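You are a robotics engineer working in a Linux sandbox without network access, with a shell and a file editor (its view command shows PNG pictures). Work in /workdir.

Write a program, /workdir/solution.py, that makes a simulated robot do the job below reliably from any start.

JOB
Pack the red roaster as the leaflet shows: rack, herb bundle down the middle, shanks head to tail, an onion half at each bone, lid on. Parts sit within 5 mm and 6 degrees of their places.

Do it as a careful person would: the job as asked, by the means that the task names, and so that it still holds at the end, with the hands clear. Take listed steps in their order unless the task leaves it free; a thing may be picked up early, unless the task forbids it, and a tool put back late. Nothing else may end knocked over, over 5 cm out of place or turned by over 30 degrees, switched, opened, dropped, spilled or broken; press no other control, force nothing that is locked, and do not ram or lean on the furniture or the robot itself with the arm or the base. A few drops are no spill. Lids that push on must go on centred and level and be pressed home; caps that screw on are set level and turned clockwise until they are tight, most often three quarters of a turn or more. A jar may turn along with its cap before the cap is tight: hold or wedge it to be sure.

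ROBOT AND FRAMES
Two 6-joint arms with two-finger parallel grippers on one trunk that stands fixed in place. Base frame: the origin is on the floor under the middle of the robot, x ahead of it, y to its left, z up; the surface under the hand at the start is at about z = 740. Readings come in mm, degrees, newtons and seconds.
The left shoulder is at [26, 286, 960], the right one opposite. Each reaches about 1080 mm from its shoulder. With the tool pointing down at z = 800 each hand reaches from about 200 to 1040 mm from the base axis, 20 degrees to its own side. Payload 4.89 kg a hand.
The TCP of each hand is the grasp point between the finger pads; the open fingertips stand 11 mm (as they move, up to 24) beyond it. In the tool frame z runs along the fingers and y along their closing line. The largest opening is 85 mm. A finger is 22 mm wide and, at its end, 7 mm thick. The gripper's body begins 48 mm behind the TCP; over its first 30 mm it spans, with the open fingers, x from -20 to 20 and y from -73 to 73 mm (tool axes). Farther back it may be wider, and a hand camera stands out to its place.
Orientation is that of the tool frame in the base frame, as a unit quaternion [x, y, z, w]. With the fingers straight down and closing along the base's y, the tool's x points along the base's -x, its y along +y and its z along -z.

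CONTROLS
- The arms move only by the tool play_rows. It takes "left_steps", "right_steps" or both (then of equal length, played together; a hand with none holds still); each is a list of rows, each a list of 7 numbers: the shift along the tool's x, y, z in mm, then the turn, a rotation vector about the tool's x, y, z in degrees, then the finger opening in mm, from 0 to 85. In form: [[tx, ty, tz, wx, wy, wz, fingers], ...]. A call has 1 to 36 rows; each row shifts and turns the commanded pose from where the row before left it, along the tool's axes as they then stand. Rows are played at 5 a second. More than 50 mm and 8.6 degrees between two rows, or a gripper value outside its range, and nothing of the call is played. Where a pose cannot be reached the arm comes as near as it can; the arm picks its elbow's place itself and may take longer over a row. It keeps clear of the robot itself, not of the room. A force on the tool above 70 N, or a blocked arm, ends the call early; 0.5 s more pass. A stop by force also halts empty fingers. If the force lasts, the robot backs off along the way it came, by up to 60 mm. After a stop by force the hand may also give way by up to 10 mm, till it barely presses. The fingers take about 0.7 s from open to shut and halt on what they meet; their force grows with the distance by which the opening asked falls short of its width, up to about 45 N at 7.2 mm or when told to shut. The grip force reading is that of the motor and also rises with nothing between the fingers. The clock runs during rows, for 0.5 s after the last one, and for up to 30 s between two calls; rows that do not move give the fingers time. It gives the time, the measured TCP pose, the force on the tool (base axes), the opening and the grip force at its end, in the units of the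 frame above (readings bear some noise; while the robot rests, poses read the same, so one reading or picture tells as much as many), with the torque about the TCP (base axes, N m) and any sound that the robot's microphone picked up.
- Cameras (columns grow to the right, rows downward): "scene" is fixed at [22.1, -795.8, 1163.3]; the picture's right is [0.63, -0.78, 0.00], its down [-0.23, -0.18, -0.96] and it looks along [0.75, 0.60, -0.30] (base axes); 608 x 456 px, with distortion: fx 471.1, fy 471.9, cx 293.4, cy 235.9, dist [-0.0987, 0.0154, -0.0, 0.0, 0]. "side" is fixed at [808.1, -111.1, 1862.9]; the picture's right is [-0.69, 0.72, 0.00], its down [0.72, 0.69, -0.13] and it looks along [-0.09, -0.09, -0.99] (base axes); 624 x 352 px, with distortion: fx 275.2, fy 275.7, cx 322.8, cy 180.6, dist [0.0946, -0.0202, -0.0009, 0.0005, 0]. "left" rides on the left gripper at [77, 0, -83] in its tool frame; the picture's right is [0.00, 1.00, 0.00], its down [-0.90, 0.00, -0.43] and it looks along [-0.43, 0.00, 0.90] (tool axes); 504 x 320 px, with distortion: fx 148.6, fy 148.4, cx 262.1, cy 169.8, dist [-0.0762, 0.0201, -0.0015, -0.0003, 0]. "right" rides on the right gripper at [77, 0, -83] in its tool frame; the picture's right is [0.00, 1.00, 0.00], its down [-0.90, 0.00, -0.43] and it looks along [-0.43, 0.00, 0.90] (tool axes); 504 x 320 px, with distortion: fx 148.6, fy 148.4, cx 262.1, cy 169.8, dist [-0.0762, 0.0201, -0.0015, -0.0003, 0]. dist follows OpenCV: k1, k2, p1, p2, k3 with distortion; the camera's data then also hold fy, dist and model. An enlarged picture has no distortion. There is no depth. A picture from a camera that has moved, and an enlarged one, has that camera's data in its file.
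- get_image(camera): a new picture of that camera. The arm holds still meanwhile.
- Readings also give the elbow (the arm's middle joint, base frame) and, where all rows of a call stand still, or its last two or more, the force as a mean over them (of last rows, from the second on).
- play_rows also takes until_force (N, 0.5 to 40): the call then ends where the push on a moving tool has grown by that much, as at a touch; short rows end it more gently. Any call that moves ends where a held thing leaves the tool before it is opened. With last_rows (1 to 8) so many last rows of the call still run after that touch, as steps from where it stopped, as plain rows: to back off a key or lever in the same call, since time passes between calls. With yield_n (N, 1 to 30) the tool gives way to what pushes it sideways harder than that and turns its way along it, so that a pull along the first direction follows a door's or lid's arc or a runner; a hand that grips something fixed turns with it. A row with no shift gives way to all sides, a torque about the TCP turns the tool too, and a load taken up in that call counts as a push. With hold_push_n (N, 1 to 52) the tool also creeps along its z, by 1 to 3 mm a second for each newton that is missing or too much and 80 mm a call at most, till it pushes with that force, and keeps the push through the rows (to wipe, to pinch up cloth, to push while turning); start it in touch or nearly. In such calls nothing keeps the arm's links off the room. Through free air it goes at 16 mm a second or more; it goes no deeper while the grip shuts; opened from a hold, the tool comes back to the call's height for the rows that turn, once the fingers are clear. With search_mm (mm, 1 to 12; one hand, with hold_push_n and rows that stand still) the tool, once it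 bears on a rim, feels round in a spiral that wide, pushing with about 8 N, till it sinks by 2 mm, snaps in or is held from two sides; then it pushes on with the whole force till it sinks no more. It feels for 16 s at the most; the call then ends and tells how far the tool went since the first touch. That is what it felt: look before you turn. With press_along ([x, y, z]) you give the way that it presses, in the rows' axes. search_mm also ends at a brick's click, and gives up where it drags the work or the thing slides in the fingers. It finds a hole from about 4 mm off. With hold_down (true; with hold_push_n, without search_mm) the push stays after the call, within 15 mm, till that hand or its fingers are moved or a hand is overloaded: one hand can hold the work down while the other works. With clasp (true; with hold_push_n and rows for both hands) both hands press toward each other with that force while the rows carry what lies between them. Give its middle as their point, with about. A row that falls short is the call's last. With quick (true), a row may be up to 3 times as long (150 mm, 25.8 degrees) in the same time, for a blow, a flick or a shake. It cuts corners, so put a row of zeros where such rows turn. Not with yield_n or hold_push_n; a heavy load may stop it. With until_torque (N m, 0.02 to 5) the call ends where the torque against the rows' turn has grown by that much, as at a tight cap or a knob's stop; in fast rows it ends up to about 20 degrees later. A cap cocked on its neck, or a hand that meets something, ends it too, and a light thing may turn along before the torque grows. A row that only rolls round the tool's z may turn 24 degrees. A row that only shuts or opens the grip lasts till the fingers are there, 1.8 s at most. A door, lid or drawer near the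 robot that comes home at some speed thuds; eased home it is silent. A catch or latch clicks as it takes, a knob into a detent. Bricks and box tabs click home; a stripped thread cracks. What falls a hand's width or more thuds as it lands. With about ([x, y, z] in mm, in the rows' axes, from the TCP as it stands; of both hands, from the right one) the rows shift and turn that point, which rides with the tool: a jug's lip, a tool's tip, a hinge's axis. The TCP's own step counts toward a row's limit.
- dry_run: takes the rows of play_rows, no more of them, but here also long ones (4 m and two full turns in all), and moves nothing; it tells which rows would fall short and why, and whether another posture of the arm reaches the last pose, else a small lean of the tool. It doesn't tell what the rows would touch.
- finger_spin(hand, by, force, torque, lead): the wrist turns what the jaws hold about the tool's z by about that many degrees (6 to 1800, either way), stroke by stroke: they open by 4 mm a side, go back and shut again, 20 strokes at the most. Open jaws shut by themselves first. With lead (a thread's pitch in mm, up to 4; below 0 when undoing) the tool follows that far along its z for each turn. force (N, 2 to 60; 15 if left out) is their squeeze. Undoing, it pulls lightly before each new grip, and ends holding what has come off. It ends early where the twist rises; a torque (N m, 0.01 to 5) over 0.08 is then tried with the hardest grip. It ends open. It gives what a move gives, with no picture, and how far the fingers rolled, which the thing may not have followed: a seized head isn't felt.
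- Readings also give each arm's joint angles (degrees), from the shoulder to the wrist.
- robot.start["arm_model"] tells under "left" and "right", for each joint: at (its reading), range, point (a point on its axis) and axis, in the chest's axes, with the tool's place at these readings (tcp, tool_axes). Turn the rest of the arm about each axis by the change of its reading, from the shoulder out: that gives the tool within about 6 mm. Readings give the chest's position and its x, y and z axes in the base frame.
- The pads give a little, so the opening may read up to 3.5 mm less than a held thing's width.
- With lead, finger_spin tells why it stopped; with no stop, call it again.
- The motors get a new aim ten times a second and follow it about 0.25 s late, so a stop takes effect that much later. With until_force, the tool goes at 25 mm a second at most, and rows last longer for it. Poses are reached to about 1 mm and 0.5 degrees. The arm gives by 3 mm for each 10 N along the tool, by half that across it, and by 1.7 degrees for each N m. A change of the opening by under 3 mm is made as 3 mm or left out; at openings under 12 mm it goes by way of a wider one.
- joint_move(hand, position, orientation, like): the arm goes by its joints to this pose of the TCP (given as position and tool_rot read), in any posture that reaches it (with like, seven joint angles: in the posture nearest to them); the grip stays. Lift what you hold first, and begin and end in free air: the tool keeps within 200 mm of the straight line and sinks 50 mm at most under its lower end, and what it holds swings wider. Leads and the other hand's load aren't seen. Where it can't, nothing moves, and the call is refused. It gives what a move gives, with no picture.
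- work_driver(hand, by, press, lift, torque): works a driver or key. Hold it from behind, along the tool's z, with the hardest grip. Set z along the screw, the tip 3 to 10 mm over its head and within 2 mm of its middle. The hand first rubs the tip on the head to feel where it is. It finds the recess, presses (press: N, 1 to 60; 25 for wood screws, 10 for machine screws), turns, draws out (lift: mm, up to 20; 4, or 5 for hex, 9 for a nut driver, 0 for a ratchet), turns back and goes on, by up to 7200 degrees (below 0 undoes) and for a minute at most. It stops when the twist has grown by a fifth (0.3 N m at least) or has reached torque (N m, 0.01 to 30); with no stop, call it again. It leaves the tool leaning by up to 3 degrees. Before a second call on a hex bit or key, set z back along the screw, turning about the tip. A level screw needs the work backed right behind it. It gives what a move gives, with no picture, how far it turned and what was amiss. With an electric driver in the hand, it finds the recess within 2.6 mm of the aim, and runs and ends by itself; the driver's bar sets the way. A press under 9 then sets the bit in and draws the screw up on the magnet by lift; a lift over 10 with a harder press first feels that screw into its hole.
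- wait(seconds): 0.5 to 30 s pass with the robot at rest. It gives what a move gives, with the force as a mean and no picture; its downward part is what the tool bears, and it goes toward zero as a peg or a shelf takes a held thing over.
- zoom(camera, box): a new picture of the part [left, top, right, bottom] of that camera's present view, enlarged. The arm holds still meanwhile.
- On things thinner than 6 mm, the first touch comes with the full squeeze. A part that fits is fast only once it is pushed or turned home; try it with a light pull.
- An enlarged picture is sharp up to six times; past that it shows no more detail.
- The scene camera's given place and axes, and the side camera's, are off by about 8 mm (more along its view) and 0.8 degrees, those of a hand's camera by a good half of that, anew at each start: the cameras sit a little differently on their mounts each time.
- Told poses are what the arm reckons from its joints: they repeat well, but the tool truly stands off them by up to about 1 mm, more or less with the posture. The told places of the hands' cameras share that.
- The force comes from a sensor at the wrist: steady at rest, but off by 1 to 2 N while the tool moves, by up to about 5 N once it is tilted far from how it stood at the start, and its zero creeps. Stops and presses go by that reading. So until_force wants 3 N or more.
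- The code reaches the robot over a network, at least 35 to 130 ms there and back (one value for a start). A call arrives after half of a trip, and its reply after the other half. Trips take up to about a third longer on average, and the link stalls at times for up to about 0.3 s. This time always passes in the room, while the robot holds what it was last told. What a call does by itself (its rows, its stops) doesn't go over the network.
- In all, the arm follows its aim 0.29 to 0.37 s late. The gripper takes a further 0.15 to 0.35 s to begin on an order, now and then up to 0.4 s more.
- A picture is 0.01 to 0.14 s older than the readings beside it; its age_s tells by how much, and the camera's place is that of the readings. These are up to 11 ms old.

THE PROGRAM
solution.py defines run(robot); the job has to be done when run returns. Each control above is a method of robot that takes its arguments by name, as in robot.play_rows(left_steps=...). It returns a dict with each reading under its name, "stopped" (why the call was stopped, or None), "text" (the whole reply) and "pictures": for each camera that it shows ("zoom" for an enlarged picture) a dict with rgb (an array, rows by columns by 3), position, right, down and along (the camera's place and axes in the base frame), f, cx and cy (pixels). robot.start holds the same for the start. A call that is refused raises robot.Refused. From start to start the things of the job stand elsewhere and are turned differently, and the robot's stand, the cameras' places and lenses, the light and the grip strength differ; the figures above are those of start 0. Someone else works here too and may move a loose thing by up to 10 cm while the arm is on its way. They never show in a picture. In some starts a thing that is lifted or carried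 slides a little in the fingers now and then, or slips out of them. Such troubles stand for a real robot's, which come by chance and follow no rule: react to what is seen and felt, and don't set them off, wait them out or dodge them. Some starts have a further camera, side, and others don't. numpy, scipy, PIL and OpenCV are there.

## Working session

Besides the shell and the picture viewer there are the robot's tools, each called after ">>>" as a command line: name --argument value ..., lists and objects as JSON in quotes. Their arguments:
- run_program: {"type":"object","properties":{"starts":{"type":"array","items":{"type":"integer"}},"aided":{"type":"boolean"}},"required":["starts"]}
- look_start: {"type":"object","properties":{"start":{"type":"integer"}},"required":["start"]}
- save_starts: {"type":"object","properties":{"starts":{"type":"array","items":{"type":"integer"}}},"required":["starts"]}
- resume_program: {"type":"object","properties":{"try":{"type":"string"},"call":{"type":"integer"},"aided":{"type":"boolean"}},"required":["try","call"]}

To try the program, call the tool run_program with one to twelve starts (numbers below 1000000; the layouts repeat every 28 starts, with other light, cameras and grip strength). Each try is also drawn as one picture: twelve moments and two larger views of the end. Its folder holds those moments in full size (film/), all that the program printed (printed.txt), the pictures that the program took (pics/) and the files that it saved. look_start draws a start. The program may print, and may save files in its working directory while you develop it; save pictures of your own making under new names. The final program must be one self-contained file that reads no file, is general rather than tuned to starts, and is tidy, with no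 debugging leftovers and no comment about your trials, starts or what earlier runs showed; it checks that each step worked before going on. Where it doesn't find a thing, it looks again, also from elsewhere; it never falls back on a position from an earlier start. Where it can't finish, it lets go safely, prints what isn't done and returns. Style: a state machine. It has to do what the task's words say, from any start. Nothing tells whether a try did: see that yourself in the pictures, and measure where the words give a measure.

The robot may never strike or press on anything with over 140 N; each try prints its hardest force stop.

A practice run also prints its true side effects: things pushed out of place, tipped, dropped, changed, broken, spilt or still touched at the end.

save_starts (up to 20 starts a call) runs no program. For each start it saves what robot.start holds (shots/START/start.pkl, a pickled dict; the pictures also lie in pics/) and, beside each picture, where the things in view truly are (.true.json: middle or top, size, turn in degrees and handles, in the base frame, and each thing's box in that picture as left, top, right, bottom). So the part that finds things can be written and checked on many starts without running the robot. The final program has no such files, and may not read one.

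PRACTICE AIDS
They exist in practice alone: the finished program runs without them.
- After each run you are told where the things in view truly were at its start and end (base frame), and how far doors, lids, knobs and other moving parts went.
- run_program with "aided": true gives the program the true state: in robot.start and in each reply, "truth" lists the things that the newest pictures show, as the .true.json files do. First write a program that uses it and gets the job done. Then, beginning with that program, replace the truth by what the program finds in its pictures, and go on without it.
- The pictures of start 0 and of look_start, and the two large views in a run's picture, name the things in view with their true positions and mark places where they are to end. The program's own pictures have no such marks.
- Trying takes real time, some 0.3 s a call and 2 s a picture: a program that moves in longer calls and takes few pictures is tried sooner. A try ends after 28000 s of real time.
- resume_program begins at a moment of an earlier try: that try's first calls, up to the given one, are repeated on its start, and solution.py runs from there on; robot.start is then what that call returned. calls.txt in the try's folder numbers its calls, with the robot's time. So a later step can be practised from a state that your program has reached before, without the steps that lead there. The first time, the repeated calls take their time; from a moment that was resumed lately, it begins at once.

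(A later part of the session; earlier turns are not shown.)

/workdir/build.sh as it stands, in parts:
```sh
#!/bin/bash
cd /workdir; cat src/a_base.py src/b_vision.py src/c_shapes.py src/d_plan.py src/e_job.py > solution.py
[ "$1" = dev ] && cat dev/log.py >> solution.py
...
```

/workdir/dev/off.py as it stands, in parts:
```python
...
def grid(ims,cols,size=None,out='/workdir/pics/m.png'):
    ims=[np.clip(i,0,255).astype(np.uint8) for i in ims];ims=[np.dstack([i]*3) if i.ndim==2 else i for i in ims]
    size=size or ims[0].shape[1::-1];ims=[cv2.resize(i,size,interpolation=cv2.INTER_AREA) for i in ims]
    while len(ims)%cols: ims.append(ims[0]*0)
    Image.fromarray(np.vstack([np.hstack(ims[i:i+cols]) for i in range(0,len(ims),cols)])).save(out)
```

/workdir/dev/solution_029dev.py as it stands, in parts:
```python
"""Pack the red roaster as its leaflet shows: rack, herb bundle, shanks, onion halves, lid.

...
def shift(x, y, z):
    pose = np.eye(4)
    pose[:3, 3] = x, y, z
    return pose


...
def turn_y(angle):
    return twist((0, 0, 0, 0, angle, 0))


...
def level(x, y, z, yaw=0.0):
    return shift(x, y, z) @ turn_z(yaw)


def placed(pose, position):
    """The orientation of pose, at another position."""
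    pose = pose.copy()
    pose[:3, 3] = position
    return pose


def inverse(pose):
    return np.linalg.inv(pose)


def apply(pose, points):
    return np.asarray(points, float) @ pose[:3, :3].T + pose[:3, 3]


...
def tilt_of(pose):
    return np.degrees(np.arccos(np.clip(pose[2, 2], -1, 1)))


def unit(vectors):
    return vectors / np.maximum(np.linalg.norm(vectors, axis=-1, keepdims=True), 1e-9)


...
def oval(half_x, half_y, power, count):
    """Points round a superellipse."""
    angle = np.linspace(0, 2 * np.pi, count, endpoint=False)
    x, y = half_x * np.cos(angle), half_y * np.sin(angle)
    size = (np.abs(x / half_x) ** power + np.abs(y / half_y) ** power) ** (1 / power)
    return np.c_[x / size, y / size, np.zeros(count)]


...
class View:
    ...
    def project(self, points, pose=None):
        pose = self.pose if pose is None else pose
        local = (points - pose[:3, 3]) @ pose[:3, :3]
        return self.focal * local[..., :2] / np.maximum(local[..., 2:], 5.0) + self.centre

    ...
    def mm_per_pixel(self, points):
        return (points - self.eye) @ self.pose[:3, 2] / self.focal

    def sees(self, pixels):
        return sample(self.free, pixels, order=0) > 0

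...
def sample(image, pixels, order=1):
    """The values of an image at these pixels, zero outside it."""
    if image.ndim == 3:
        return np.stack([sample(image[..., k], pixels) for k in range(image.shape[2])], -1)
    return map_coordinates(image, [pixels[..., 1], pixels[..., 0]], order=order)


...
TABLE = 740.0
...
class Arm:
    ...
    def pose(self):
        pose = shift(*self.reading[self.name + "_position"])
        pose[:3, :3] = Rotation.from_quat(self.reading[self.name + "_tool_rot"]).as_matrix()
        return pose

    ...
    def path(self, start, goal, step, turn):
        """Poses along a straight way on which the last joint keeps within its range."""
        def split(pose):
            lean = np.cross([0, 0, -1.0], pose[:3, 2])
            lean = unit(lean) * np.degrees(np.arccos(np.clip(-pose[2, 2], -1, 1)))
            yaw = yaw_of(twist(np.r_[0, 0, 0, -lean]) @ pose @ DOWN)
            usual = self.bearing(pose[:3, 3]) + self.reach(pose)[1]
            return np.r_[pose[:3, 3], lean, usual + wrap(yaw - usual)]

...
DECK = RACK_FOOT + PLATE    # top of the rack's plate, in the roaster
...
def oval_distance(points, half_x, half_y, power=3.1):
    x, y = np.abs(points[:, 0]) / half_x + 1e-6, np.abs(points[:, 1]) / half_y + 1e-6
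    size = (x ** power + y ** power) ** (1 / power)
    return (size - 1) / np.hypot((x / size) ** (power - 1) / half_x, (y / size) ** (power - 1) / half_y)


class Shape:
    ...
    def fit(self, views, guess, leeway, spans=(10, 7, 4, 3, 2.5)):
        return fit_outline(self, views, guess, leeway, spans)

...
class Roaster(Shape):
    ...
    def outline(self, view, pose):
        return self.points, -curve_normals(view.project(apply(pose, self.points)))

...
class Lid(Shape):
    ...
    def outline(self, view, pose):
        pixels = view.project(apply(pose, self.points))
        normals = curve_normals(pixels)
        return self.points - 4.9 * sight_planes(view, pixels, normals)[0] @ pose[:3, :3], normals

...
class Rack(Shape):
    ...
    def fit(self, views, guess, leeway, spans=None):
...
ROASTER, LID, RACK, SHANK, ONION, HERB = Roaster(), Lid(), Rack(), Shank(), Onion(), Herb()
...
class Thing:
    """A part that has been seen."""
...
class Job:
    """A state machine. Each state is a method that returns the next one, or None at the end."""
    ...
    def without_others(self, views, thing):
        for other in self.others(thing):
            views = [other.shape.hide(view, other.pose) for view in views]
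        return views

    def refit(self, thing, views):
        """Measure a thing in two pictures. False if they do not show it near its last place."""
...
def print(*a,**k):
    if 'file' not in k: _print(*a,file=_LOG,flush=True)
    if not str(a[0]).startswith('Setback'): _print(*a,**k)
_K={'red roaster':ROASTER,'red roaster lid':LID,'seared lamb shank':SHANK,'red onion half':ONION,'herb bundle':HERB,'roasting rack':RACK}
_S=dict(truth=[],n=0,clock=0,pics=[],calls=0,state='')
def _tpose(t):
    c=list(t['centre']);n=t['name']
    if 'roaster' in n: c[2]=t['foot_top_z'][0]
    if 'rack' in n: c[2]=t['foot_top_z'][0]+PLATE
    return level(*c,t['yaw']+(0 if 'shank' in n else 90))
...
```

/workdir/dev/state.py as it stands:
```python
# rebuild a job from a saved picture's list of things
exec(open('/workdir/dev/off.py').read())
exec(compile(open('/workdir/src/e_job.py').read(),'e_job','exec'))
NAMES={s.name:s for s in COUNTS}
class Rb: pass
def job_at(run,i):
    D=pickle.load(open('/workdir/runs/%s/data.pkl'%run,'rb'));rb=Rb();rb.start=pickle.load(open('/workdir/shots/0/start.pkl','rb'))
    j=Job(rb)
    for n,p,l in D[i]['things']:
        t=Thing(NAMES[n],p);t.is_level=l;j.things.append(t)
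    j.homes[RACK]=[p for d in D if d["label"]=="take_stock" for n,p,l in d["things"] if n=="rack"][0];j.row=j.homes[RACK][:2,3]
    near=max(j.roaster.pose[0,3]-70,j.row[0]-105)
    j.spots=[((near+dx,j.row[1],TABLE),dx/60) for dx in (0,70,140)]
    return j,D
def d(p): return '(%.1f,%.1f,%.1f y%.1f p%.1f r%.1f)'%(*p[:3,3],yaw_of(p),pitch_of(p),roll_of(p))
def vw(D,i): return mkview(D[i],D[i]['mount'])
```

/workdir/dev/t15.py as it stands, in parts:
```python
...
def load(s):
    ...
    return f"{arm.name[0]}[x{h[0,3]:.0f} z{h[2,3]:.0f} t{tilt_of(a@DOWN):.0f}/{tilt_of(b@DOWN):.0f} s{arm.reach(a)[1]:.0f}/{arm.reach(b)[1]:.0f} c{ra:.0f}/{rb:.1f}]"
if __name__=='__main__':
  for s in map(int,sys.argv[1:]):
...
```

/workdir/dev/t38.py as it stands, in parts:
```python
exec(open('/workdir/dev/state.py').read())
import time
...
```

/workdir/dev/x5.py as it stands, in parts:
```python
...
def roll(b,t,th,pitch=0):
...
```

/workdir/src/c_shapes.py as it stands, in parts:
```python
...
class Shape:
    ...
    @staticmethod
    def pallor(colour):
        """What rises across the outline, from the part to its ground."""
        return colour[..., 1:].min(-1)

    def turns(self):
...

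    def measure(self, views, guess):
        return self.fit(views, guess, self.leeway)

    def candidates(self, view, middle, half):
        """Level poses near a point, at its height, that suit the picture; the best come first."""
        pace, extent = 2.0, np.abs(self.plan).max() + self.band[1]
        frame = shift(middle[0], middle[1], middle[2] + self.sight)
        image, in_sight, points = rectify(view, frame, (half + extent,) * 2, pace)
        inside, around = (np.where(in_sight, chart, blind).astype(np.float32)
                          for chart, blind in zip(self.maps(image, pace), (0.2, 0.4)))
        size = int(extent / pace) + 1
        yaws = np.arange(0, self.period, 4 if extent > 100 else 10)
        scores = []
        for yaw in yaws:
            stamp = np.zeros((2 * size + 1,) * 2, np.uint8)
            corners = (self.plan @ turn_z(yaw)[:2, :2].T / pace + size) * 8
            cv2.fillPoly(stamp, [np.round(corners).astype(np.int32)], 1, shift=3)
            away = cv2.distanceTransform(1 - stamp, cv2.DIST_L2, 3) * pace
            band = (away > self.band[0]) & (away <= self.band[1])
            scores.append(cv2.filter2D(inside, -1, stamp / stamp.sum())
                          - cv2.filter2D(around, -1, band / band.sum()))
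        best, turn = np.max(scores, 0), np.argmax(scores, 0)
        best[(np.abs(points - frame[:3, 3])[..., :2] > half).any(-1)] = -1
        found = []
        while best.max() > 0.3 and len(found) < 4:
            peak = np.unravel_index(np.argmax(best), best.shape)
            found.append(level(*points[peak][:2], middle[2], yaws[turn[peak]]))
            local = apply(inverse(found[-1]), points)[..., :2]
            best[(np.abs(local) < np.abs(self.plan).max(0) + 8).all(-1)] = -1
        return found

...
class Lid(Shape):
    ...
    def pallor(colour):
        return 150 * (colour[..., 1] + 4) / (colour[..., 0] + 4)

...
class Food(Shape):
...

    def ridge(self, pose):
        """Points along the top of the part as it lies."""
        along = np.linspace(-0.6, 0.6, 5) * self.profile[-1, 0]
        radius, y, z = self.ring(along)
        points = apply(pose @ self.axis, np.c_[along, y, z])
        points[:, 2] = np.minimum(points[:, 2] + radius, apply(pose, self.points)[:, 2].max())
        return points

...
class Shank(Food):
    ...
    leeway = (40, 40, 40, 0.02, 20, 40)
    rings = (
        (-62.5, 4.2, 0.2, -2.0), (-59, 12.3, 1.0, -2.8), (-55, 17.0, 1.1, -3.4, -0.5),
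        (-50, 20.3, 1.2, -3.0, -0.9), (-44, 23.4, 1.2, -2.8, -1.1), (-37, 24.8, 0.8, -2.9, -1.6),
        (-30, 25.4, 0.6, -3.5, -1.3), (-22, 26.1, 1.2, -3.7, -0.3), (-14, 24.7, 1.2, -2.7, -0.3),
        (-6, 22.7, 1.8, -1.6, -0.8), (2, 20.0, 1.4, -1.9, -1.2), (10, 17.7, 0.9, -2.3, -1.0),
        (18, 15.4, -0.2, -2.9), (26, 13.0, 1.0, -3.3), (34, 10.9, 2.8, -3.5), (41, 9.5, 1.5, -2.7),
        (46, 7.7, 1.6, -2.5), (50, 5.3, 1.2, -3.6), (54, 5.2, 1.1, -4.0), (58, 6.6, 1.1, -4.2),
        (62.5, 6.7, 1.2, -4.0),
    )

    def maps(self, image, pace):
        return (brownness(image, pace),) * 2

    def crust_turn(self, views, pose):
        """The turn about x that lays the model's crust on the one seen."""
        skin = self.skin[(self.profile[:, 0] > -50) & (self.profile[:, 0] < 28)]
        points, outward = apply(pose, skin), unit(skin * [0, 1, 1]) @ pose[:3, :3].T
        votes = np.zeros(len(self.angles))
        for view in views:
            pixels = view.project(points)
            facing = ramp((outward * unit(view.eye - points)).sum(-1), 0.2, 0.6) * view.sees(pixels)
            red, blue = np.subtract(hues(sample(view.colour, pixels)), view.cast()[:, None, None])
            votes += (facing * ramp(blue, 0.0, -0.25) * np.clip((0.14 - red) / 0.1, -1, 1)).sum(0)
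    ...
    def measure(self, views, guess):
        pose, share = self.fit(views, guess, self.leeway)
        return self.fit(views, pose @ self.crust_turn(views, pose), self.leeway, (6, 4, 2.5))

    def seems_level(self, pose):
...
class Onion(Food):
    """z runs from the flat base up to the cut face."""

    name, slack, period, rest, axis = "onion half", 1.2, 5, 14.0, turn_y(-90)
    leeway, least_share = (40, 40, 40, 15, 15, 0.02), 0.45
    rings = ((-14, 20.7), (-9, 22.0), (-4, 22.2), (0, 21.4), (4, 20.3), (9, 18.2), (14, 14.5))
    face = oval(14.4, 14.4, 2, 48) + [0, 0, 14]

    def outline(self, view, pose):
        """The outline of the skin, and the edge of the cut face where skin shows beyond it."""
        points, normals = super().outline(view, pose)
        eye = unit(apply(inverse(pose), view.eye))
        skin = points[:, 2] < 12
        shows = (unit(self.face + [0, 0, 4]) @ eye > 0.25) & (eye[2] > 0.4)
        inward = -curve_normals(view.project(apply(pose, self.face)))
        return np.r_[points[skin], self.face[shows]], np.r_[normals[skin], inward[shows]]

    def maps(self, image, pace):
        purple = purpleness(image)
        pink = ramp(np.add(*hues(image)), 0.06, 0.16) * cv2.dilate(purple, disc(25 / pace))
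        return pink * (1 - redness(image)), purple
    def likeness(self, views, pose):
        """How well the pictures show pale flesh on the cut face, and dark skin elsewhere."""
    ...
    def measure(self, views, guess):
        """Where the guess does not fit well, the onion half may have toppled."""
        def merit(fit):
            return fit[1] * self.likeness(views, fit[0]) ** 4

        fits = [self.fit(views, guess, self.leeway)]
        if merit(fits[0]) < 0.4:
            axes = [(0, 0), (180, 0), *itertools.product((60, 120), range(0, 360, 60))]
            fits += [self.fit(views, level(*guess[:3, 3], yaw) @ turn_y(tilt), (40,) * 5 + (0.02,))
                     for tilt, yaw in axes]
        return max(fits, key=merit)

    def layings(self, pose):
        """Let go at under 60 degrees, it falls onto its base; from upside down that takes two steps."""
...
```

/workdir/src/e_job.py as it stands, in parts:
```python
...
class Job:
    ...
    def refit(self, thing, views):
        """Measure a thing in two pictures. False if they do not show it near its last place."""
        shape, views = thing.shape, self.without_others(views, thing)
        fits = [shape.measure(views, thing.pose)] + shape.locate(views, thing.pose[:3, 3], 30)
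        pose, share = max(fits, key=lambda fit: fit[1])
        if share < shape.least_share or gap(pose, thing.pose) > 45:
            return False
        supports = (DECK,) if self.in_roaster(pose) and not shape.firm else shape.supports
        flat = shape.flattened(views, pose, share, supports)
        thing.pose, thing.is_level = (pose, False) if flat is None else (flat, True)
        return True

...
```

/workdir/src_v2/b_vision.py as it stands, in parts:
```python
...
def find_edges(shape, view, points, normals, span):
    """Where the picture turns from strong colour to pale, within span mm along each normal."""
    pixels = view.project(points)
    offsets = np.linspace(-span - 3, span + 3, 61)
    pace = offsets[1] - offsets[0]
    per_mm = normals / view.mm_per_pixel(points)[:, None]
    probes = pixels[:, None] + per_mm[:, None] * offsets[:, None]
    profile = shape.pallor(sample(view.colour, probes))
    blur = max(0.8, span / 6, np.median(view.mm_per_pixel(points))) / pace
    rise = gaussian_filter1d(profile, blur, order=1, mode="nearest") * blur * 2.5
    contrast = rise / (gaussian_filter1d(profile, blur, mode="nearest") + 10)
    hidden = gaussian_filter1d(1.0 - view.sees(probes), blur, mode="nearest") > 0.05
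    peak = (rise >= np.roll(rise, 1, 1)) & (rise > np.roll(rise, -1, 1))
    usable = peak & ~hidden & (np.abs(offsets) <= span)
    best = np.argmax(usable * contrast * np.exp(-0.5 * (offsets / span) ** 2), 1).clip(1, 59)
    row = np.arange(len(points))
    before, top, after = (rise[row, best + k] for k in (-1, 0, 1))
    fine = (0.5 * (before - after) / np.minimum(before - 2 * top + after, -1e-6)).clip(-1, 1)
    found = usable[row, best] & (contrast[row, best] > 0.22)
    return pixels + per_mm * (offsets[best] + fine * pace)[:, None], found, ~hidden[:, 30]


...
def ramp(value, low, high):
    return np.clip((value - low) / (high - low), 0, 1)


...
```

View /workdir/pics/m.png

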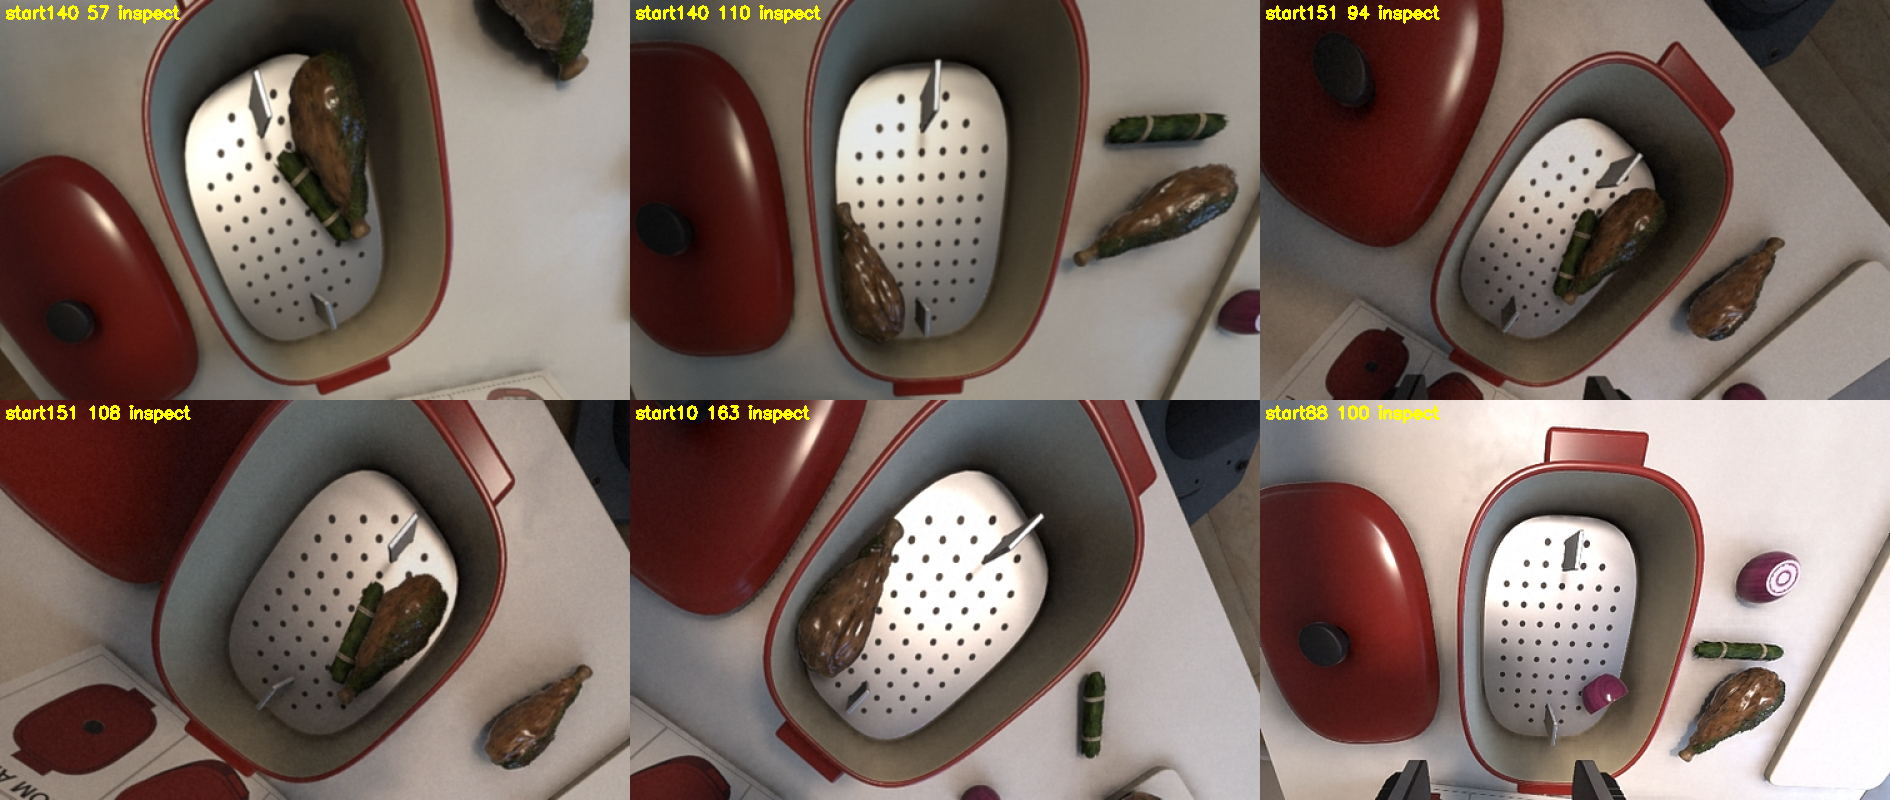

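```bash
cd /workdir; cat > dev/t39.py <<'E'
# refit of food in the roaster, on saved inspect pairs
exec(open('/workdir/dev/state.py').read())
import multiprocessing as mp
K={'seared lamb shank':SHANK,'red onion half':ONION,'herb bundle':HERB}
def cases():
    out=[]
    for f in sorted(glob.glob('/workdir/runs/0[23]*/data.pkl')):
        run=f.split('/')[-2]
        if run[:3] not in('024','025','029','030'): continue
        D=pickle.load(open(f,'rb'));i=0;seen=set()
        while i<len(D)-1:
            if D[i]['label']==D[i+1]['label']=='inspect':
                R=[p for n,p,l in D[i]['things'] if n=='roaster'][0]
                if not any(n=='lid' and p[2,3]>780 for n,p,l in D[i]['things']):
                  for k,(n,p,l) in enumerate(D[i]['things']):
                    s=NAMES[n]
                    if s.firm or oval_distance(apply(inverse(R),[p[:3,3]]),121,86)[0]>0: continue
                    T=[t for t in D[i]['truth']+D[i+1]['truth'] if K.get(t['name']) is s]
                    if not T: continue
                    t=min(T,key=lambda t:np.linalg.norm(np.subtract(t['centre'],p[:3,3])))
                    odd=(t['tilt']>8 and s is not HERB) or not l or np.linalg.norm(np.subtract(t['centre'],p[:3,3]))>5
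                    key=(n,tuple(np.round(np.array(t['centre'])/3)),tuple(np.round(D[i]['picture']['position'],-1)))
                    if odd and key not in seen and np.linalg.norm(np.subtract(t['centre'],p[:3,3]))<45:
                        seen.add(key);out.append((run,i,k,t,[D[i],D[i+1]]))
                i+=2
            else: i+=1
    return out
def one(c):
    run,i,k,t,DD=c
    rb=Rb();rb.start=pickle.load(open('/workdir/shots/0/start.pkl','rb'));j=Job(rb)
    for n,p,l in DD[0]['things']:
        th=Thing(NAMES[n],p);th.is_level=l;j.things.append(th)
    th=j.things[k];V=[vw(DD,0),vw(DD,1)];ok=j.refit(th,V)
    sh=th.shape.fit(j.without_others(V,th),th.pose,(.01,)*6,(2.5,))[1]
    return run,i,k,th.shape.name,ok,th.is_level,th.pose[:3,3]-t['centre'],t['tilt'],tilt_of(th.pose),apply(th.pose,th.shape.points)[:,2].min()-TABLE-DECK,t['foot_top_z'][0]-TABLE-DECK,sh
if __name__=='__main__':
    if not os.path.exists('/tmp/cases.pkl'): pickle.dump(cases(),open('/tmp/cases.pkl','wb'))
    C=pickle.load(open('/tmp/cases.pkl','rb'))
    with mp.Pool(2) as P: R=P.map(one,C)
    bad=0
    for r in R:
        b=not r[4] or np.linalg.norm(r[6])>6 or r[3]!='herb bundle' and abs(r[7]-r[8])>25;bad+=b
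        if b: print(*r[:6],r[6].round(1),'tilt %d/%d low %.0f/%.0f share %.2f'%r[7:])
    print(len(R),'bad',bad,'true low',np.percentile([r[10] for r in R],[0,10,50,70,80,90,100]))
E
time python3 dev/t39.py
```

```text
025_start10 76 7 onion half True False [ 2.7  1.1 24.5] tilt 180/124 low 18/-0 share 0.44
025_start10 89 7 onion half True False [ 3.4  2.1 25.4] tilt 180/120 low 19/-0 share 0.46
025_start10 104 7 onion half True False [-0.6 -1.4 16.8] tilt 180/128 low 11/-0 share 0.46
025_start105 177 7 onion half True False [ 2.   0.4 -4.7] tilt 180/121 low -11/-0 share 0.51
025_start105 180 7 onion half False False [-1.9  5.4 -4.6] tilt 180/121 low -11/-0 share 0.15
025_start105 191 7 onion half True False [ 2.5  1.3 -4.9] tilt 180/120 low -11/-0 share 0.47
025_start88 134 4 onion half True False [2.9 0.1 4.6] tilt 180/132 low -2/-0 share 0.93
030_start10 76 7 onion half False False [ 4.9  6.8 11.8] tilt 77/112 low 15/-3 share 0.20
030_start10 80 6 onion half False False [11.3  3.5 28.2] tilt 84/107 low 30/-4 share 0.35
030_start10 84 7 onion half False False [ 1.6  0.7 -2.9] tilt 84/118 low -0/-4 share 0.24
030_start10 103 7 onion half True False [-3.   3.5  9. ] tilt 94/98 low 9/-5 share 0.50
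030_start10 107 7 onion half True False [ -1.5  -1.9 -10.4] tilt 94/119 low -9/-5 share 0.52
030_start10 112 6 onion half True False [ 9.2  1.1 30.7] tilt 95/86 low 30/-5 share 0.52
030_start10 115 6 onion half True False [ 7.1  6.5 25.1] tilt 95/123 low 27/-5 share 0.47
030_start10 129 4 onion half True False [ 5.6  2.  17.8] tilt 95/83 low 17/-5 share 0.54
030_start10 158 7 shank True False [ 1.8  0.6 -4.2] tilt 59/169 low -1/-21 share 0.51
030_start10 162 6 shank True False [ 1.7  0.6 -4.7] tilt 59/170 low -1/-21 share 0.51
030_start10 164 6 shank True False [-3.2 -2.4 14.9] tilt 62/48 low 13/-19 share 0.53
030_start140 46 5 herb bundle True False [-1.7  1.5 10.9] tilt 0/16 low 1/-0 share 0.76
030_start140 101 7 shank True False [-5.4 -1.8 15.8] tilt 62/62 low 16/-19 share 0.52
030_start140 111 5 shank True False [-3.4 -0.6 15.4] tilt 62/56 low 14/-19 share 0.52
030_start146 142 5 herb bundle False True [  7.  -24.7   0.2] tilt 120/0 low 0/-5 share 0.00
030_start151 55 6 herb bundle True False [-1.7  9.1 29.9] tilt 60/8 low 25/-5 share 0.74
030_start151 55 7 shank True False [-4.1 -7.  24.1] tilt 81/89 low 7/-23 share 0.70
030_start151 113 6 shank False True [29.1 11.5  0.2] tilt 0/0 low -0/-0 share 0.00
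122 bad 25 true low [-27.2 -21.2  -5.2  -0.2  -0.2  -0.2  50.8]
real	0m39.996s
user	1m10.194s
sys	0m2.255s
```

```bash
cd /workdir; cat > dev/t40.py <<'E'
exec(open('/workdir/dev/t39.py').read().split("if __name__")[0])
C=pickle.load(open('/tmp/cases.pkl','rb'));ims=[]
want=[tuple(a.split(':')) for a in sys.argv[1:]]
for run,i,k,t,DD in C:
    if (run,str(i),str(k)) not in want: continue
    rb=Rb();rb.start=pickle.load(open('/workdir/shots/0/start.pkl','rb'));j=Job(rb)
    for n,p,l in DD[0]['things']:
        th=Thing(NAMES[n],p);th.is_level=l;j.things.append(th)
    th=j.things[k];V=[vw(DD,0),vw(DD,1)];j.refit(th,V)
    for v in V:
        c=v.project(np.array(t['centre']));r=int((th.shape.size+18)/v.mm_per_pixel(np.array(t['centre'])));z=300/(2*r)
        M=np.array([[z,0,150-z*c[0]],[0,z,150-z*c[1]]]);im=cv2.warpAffine(v.rgb,M,(300,300),flags=cv2.INTER_CUBIC)
        im=(255*(im/255.)**0.7).astype(np.uint8)
        o,_=th.shape.outline(v,th.pose)
        for p in v.project(apply(th.pose,o))[::2]: cv2.circle(im,tuple(int(x) for x in M@np.r_[p,1]),1,(0,255,255),-1)
        cv2.putText(im,'%s %d'%(run,i),(3,14),0,0.45,(255,255,0),1);ims.append(im)
grid(ims,6)
E
python3 dev/t40.py 025_start105:177:7 030_start10:76:7 030_start10:103:7 030_start10:112:6 030_start10:129:4 030_start10:158:7 030_start10:164:6 030_start140:101:7 030_start151:55:7
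```

```text
(no output)
```

View /workdir/pics/m.png

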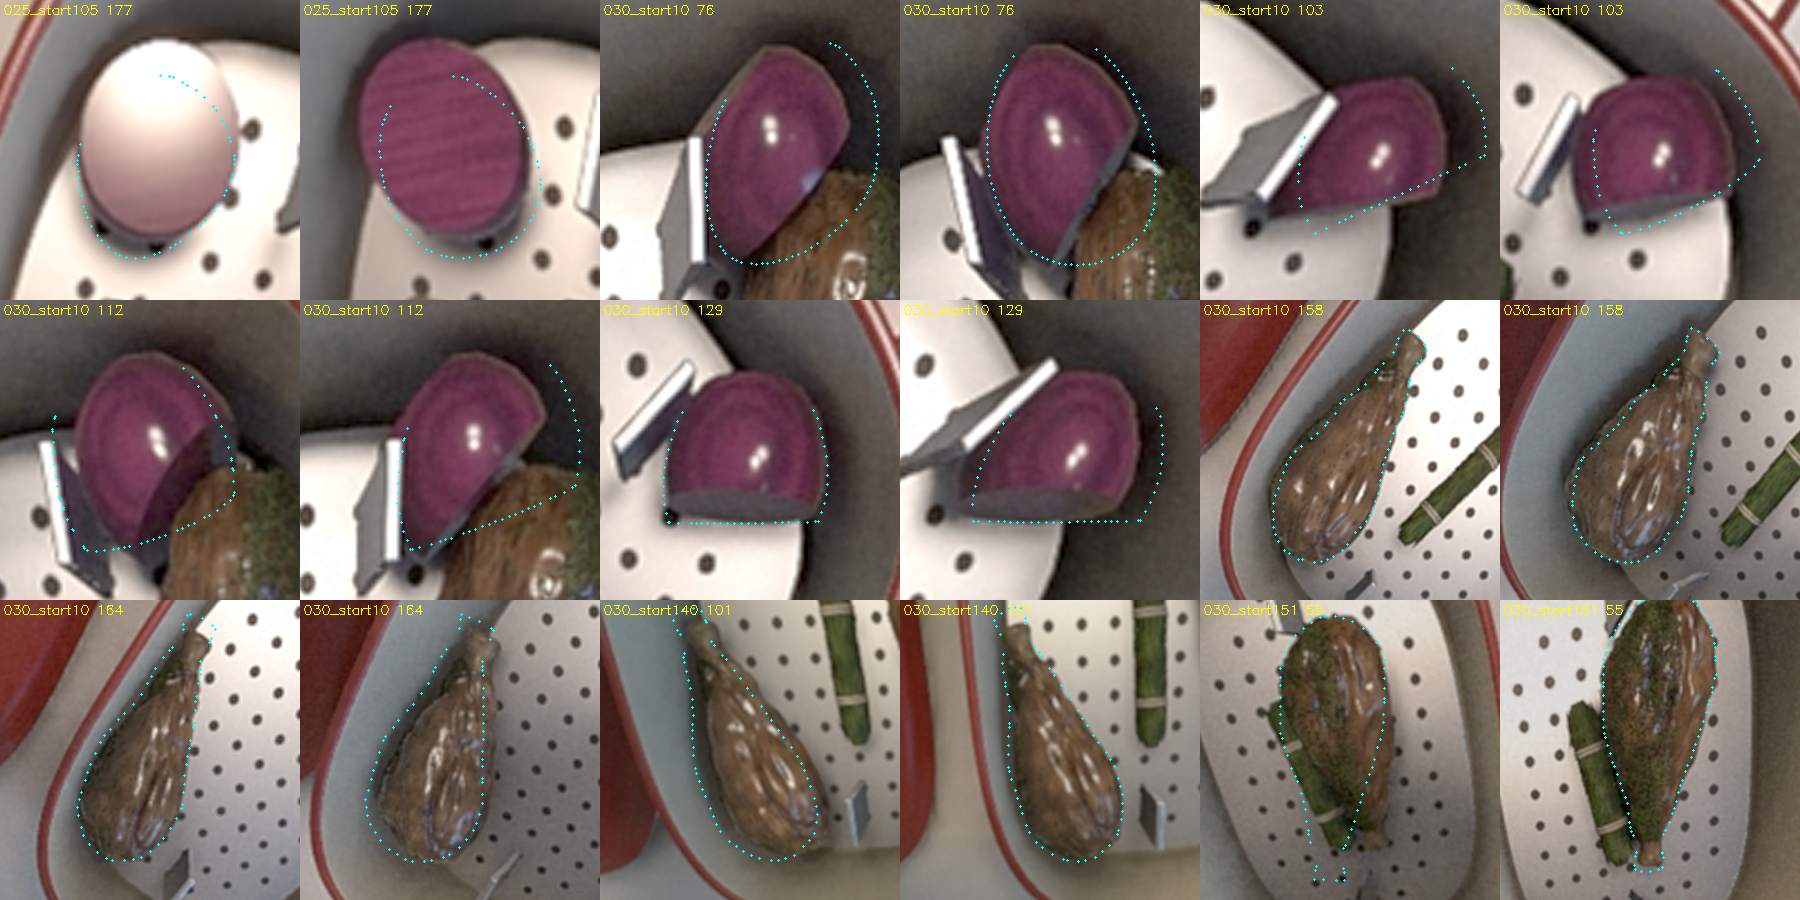

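```bash
cd /workdir; cat > dev/t41.py <<'E'
# ordinary refits of food: accuracy
exec(open('/workdir/dev/t39.py').read().split("if __name__")[0])
def cases2():
    out=[]
    for f in sorted(glob.glob('/workdir/runs/029*/data.pkl')+glob.glob('/workdir/runs/030*/data.pkl')):
        run=f.split('/')[-2];D=pickle.load(open(f,'rb'));i=0;n0=0
        while i<len(D)-1:
            if D[i]['label']==D[i+1]['label'] in('inspect','measure'):
                R=[p for n,p,l in D[i]['things'] if n=='roaster'][0];v=vw(D,i);ks=[]
                if not any(n=='lid' and p[2,3]>780 for n,p,l in D[i]['things']):
                  for k,(n,p,l) in enumerate(D[i]['things']):
                    s=NAMES[n]
                    if s.firm: continue
                    inside=oval_distance(apply(inverse(R),[p[:3,3]]),121,86)[0]<0
                    if D[i]['label']=='inspect' and not inside or D[i]['label']=='measure' and np.abs(v.project(p[:3,3])/v.size-.5).max()>.15: continue
                    T=[t for t in D[i]['truth'] if K.get(t['name']) is s]
                    if not T: continue
                    t=min(T,key=lambda t:np.linalg.norm(np.subtract(t['centre'],p[:3,3])))
                    if (t['tilt']<2 or s is HERB) and np.linalg.norm(np.subtract(t['centre'],p[:3,3]))<12: ks.append((run,i,k,t,[D[i],D[i+1]]))
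                if ks: out.append(ks[(i//2)%len(ks)])
                i+=2
            else: i+=1
    return out
if __name__=='__main__':
    if not os.path.exists('/tmp/cases2.pkl'): pickle.dump(cases2()[::2],open('/tmp/cases2.pkl','wb'))
    C=pickle.load(open('/tmp/cases2.pkl','rb'))
    with mp.Pool(2) as P: R=P.map(one,C)
    for lab in('measure','inspect'):
      for n in('shank','onion half','herb bundle'):
        Q=[r for r,c in zip(R,C) if r[3]==n and c[4][0]['label']==lab];e=np.array([r[6] for r in Q]);h=np.hypot(e[:,0],e[:,1])
        print(lab,n,len(Q),'ok',sum(r[4] for r in Q),'level',sum(r[5] for r in Q),'rms %.2f max %.2f'%(np.sqrt((h**2).mean()),h.max()),'mean',e.mean(0),'share %.2f min %.2f'%(np.mean([r[11] for r in Q]),min(r[11] for r in Q)))
E
python3 dev/t41.py
python3 - <<'E'
def sub(f,a,b):
    s=open(f).read();assert s.count(a)==1,(f,a,s.count(a));open(f,'w').write(s.replace(a,b))
B,C='src/b_vision.py','src/c_shapes.py'
sub(B,'''    profile = shape.pallor(sample(view.colour, probes))
    blur = max(0.8, span / 6, np.median(view.mm_per_pixel(points))) / pace
    rise = gaussian_filter1d(profile, blur, order=1, mode="nearest") * blur * 2.5
    contrast = rise / (gaussian_filter1d(profile, blur, mode="nearest") + 10)
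    hidden = gaussian_filter1d(1.0 - view.sees(probes), blur, mode="nearest") > 0.05
    peak = (rise >= np.roll(rise, 1, 1)) & (rise > np.roll(rise, -1, 1))
    usable = peak & ~hidden & (np.abs(offsets) <= span)
    best = np.argmax(usable * contrast * np.exp(-0.5 * (offsets / span) ** 2), 1).clip(1, 59)
    row = np.arange(len(points))
    before, top, after = (rise[row, best + k] for k in (-1, 0, 1))
    fine = (0.5 * (before - after) / np.minimum(before - 2 * top + after, -1e-6)).clip(-1, 1)
    found = usable[row, best] & (contrast[row, best] > 0.22)
''','''    profiles = np.array(shape.pallors(*np.moveaxis(sample(view.colour, probes), -1, 0)))
    blur = max(0.8, span / 6, np.median(view.mm_per_pixel(points))) / pace
    rise = gaussian_filter1d(profiles, blur, order=1, mode="nearest") * blur * 2.5
    contrast = rise / (gaussian_filter1d(profiles, blur, mode="nearest") + 10)
    hidden = gaussian_filter1d(1.0 - view.sees(probes), blur, mode="nearest") > 0.05
    peak = (rise >= np.roll(rise, 1, -1)) & (rise > np.roll(rise, -1, -1))
    contrast *= peak & ~hidden & (np.abs(offsets) <= span)
    score = contrast * np.exp(-0.5 * (offsets / span) ** 2)
    kind, row = score.max(2).argmax(0), np.arange(len(points))
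    best = score[kind, row].argmax(1).clip(1, 59)
    before, top, after = (rise[kind, row, best + k] for k in (-1, 0, 1))
    fine = (0.5 * (before - after) / np.minimum(before - 2 * top + after, -1e-6)).clip(-1, 1)
    found = contrast[kind, row, best] > 0.22
''')
sub(C,'''    def pallor(colour):
        """What rises across the outline, from the part to its ground."""
        return colour[..., 1:].min(-1)
''','''    def pallors(red, green, blue):
        """Measures of which one at least rises across the outline, from the part to its ground."""
        return [np.minimum(green, blue)]
''')
sub(C,'''    def pallor(colour):
        return 150 * (colour[..., 1] + 4) / (colour[..., 0] + 4)
''','''    def pallors(red, green, blue):
        return [150 * (green + 4) / (red + 4)]
''')
sub(C,'''        (62.5, 6.7, 1.2, -4.0),
    )

''','''        (62.5, 6.7, 1.2, -4.0),
    )

    @staticmethod
    def pallors(red, green, blue):
        return [np.minimum(green, blue), 150 * (blue + 4) / (np.maximum(red, green) + 4)]

''')
sub(C,'''    face = oval(14.4, 14.4, 2, 48) + [0, 0, 14]

''','''    face = oval(14.4, 14.4, 2, 48) + [0, 0, 14]

    @staticmethod
    def pallors(red, green, blue):
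        return [np.minimum(green, blue), 300 * (green + 4) / (red + blue + 8)]

''')
E
python3 dev/t41.py; python3 dev/t39.py
```

```text
measure shank 40 ok 40 level 40 rms 1.45 max 3.45 mean [ 0.37  0.29 -0.02] share 0.90 min 0.74
measure onion half 26 ok 26 level 26 rms 0.96 max 1.69 mean [ 0.13 -0.04  0.01] share 0.80 min 0.70
measure herb bundle 15 ok 15 level 15 rms 1.33 max 2.42 mean [ 0.2  -0.09 -0.  ] share 0.88 min 0.79
inspect shank 36 ok 36 level 36 rms 1.55 max 2.51 mean [ 0.31 -0.72  0.2 ] share 0.76 min 0.62
inspect onion half 9 ok 9 level 9 rms 0.97 max 1.74 mean [ 0.03 -0.17  0.2 ] share 0.83 min 0.67
inspect herb bundle 40 ok 40 level 40 rms 1.16 max 1.91 mean [0.26 0.1  0.2 ] share 0.93 min 0.67
measure shank 40 ok 40 level 40 rms 1.44 max 3.47 mean [ 0.36  0.3  -0.02] share 0.91 min 0.76
measure onion half 26 ok 26 level 26 rms 0.96 max 1.74 mean [ 0.13 -0.03  0.01] share 0.81 min 0.70
measure herb bundle 15 ok 15 level 15 rms 1.33 max 2.42 mean [ 0.2  -0.09 -0.  ] share 0.88 min 0.79
inspect shank 36 ok 36 level 36 rms 1.50 max 2.54 mean [ 0.1  -0.64  0.2 ] share 0.80 min 0.70
inspect onion half 9 ok 9 level 9 rms 0.97 max 1.73 mean [ 0.05 -0.17  0.2 ] share 0.84 min 0.68
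inspect herb bundle 40 ok 40 level 40 rms 1.16 max 1.91 mean [0.26 0.1  0.2 ] share 0.93 min 0.67
025_start10 76 7 onion half True False [-0.1 -2.4 11.2] tilt 180/132 low 5/-0 share 0.61
025_start10 89 7 onion half True False [ 5.1  3.  24.3] tilt 180/127 low 18/-0 share 0.56
025_start10 104 7 onion half True False [-0.9 -1.1 15.9] tilt 180/125 low 10/-0 share 0.60
025_start105 177 7 onion half True False [ 0.9 -0.  13.7] tilt 180/131 low 7/-0 share 0.65
025_start105 180 7 onion half True False [-0.5 -0.3 12.7] tilt 180/134 low 6/-0 share 0.59
025_start105 191 7 onion half True False [-0.2 -0.5 12.6] tilt 180/134 low 6/-0 share 0.60
025_start88 134 4 onion half True False [2.9 0.1 4.7] tilt 180/132 low -2/-0 share 0.97
030_start10 76 7 onion half True False [ 8.7  4.5 15.8] tilt 77/101 low 19/-3 share 0.49
030_start10 80 6 onion half False False [11.3  3.5 28.2] tilt 84/107 low 30/-4 share 0.35
030_start10 84 7 onion half True False [ 4.8  3.2 -2. ] tilt 84/99 low -0/-4 share 0.52
030_start10 103 7 onion half True False [-1.8 -3.3 13.5] tilt 94/105 low 15/-5 share 0.47
030_start10 115 6 onion half True False [ 7.8  6.1 26.7] tilt 95/120 low 28/-5 share 0.65
030_start10 129 4 onion half True False [ 8.2 -0.6 24.2] tilt 95/80 low 23/-5 share 0.60
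030_start10 158 7 shank True False [ 1.8  0.3 -3.7] tilt 59/168 low -1/-21 share 0.53
030_start10 162 6 shank True False [ 1.8  0.6 -4.2] tilt 59/170 low -1/-21 share 0.52
030_start140 46 5 herb bundle True False [-1.7  1.5 10.9] tilt 0/16 low 1/-0 share 0.76
030_start140 111 5 shank True False [-3.2 -0.6 14.9] tilt 62/56 low 13/-19 share 0.53
030_start146 142 5 herb bundle False True [  7.  -24.7   0.2] tilt 120/0 low 0/-5 share 0.00
030_start151 55 6 herb bundle True False [-1.7  9.1 29.9] tilt 60/8 low 25/-5 share 0.74
030_start151 55 7 shank True False [-0.5 -5.7 17. ] tilt 81/80 low 8/-23 share 0.68
030_start151 113 6 shank False True [29.1 11.5  0.2] tilt 0/0 low -0/-0 share 0.00
122 bad 21 true low [-27.2 -21.2  -5.2  -0.2  -0.2  -0.2  50.8]
```

```bash
cd /workdir; python3 - <<'E'
def sub(f,a,b):
    s=open(f).read();assert s.count(a)==1,(f,a,s.count(a));open(f,'w').write(s.replace(a,b))
B,C,E='src/b_vision.py','src/c_shapes.py','src/e_job.py'
sub(C,'''    def ridge(self, pose):
''','''    def rested(self, views, pose):
        """The pose, moved along the line of sight until the part is down on a board or the rack."""
        sight = unit(sum(unit(view.eye - pose[:3, 3]) for view in views))
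        return shift(*sight * -self.afloat(pose) / sight[2]) @ pose

    def afloat(self, pose):
        return max(0.0, apply(pose, self.points)[:, 2].min() - TABLE - DECK)

    def merit(self, views, pose, share):
        return share * (1 - 0.3 * ramp(self.afloat(pose), 2, 12))

    def ridge(self, pose):
''')
sub(C,'''    def candidates(self, view, middle, half):
''','''    def merit(self, views, pose, share):
        """How far a fit is to be believed."""
        return share

    def best(self, views, fits):
        return max(fits, key=lambda fit: self.merit(views, *fit))

    def candidates(self, view, middle, half):
''')
sub(C,'''        pose, share = self.fit(views, guess, self.leeway)
        return self.fit(views, pose @ self.crust_turn(views, pose), self.leeway, (6, 4, 2.5))
''','''        pose = self.fit(views, guess, self.leeway)[0]
        guesses = [pose, self.rested(views, pose)] if self.afloat(pose) > 3 else [pose]
        return self.best(views, [self.fit(views, pose @ self.crust_turn(views, pose), self.leeway, (6, 4, 2.5))
                                 for pose in guesses])
''')
sub(C,'''        def merit(fit):
            return fit[1] * self.likeness(views, fit[0]) ** 4

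        fits = [self.fit(views, guess, self.leeway)]
        if merit(fits[0]) < 0.4:
            axes = [(0, 0), (180, 0), *itertools.product((60, 120), range(0, 360, 60))]
            fits += [self.fit(views, level(*guess[:3, 3], yaw) @ turn_y(tilt), (40,) * 5 + (0.02,))
                     for tilt, yaw in axes]
        return max(fits, key=merit)
''','''        fits = [self.fit(views, guess, self.leeway)]
        if self.merit(views, *fits[0]) < 0.4:
            for tilt, yaw in [(0, 0), (180, 0), *itertools.product((60, 120), range(0, 360, 60))]:
                pose = level(*guess[:3, 3], yaw) @ turn_y(tilt)
                fits += [self.fit(views, pose, (40,) * 5 + (0.02,), spans) for pose, spans in
                         ((pose, (10, 7, 4, 3, 2.5)), (self.rested(views, pose), (7, 5, 4, 3, 2.5)))]
        return self.best(views, fits)
''')
sub(C,'''    def measure(self, views, guess):
        """Where the guess does not fit well''','''    def merit(self, views, pose, share):
        return super().merit(views, pose, share) * self.likeness(views, pose) ** 4

    def measure(self, views, guess):
        """Where the guess does not fit well''')
sub(E,'''max(fits, key=lambda fit: fit[1])
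        if share < shape''','''shape.best(views, fits)
        if share < shape''')
E
time python3 dev/t39.py;  python3 dev/t40.py 025_start105:177:7 030_start10:76:7 030_start10:103:7 030_start10:115:6 030_start10:129:4 030_start10:158:7 030_start10:80:6 030_start140:111:5 030_start151:55:7
```

```text
025_start10 76 7 onion half True False [ 0.4 -2.7  9.9] tilt 180/136 low 4/-0 share 0.58
025_start10 89 7 onion half True False [-0.   1.4  9.3] tilt 180/160 low 5/-0 share 0.53
025_start10 104 7 onion half True False [-0.9 -1.1 15.9] tilt 180/125 low 10/-0 share 0.60
025_start105 177 7 onion half True False [ 1.4 -0.3  7. ] tilt 180/148 low 1/-0 share 0.60
025_start105 180 7 onion half True False [2.  0.5 8.2] tilt 180/140 low 2/-0 share 0.59
025_start105 191 7 onion half True False [2.  0.6 7.7] tilt 180/145 low 2/-0 share 0.55
030_start10 80 6 onion half True False [ 0.5  0.7 -2.9] tilt 84/120 low -0/-4 share 0.56
030_start10 103 7 onion half False False [-4.8  3.8  4.6] tilt 94/99 low 5/-5 share 0.44
030_start10 115 6 onion half True False [4.6 5.  2.2] tilt 95/64 low -1/-5 share 0.68
030_start10 129 4 onion half True False [4.6 1.7 3.6] tilt 95/83 low 3/-5 share 0.67
030_start10 158 7 shank True False [ 1.8  0.3 -3.7] tilt 59/168 low -1/-21 share 0.53
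030_start10 162 6 shank True False [ 1.8  0.6 -4.2] tilt 59/170 low -1/-21 share 0.52
030_start140 46 5 herb bundle True False [-1.7  1.5 10.9] tilt 0/16 low 1/-0 share 0.76
030_start140 111 5 shank True False [1.8 2.  6.8] tilt 62/157 low -1/-19 share 0.49
030_start146 142 5 herb bundle False True [  7.  -24.7   0.2] tilt 120/0 low 0/-5 share 0.00
030_start151 55 6 herb bundle True False [-1.7  9.1 29.9] tilt 60/8 low 25/-5 share 0.74
030_start151 55 7 shank True False [-0.8 -5.4 16.4] tilt 81/87 low 7/-23 share 0.68
030_start151 113 6 shank False True [29.1 11.5  0.2] tilt 0/0 low -0/-0 share 0.00
122 bad 18 true low [-27.2 -21.2  -5.2  -0.2  -0.2  -0.2  50.8]
real	0m55.196s
user	1m36.218s
sys	0m1.201s
```

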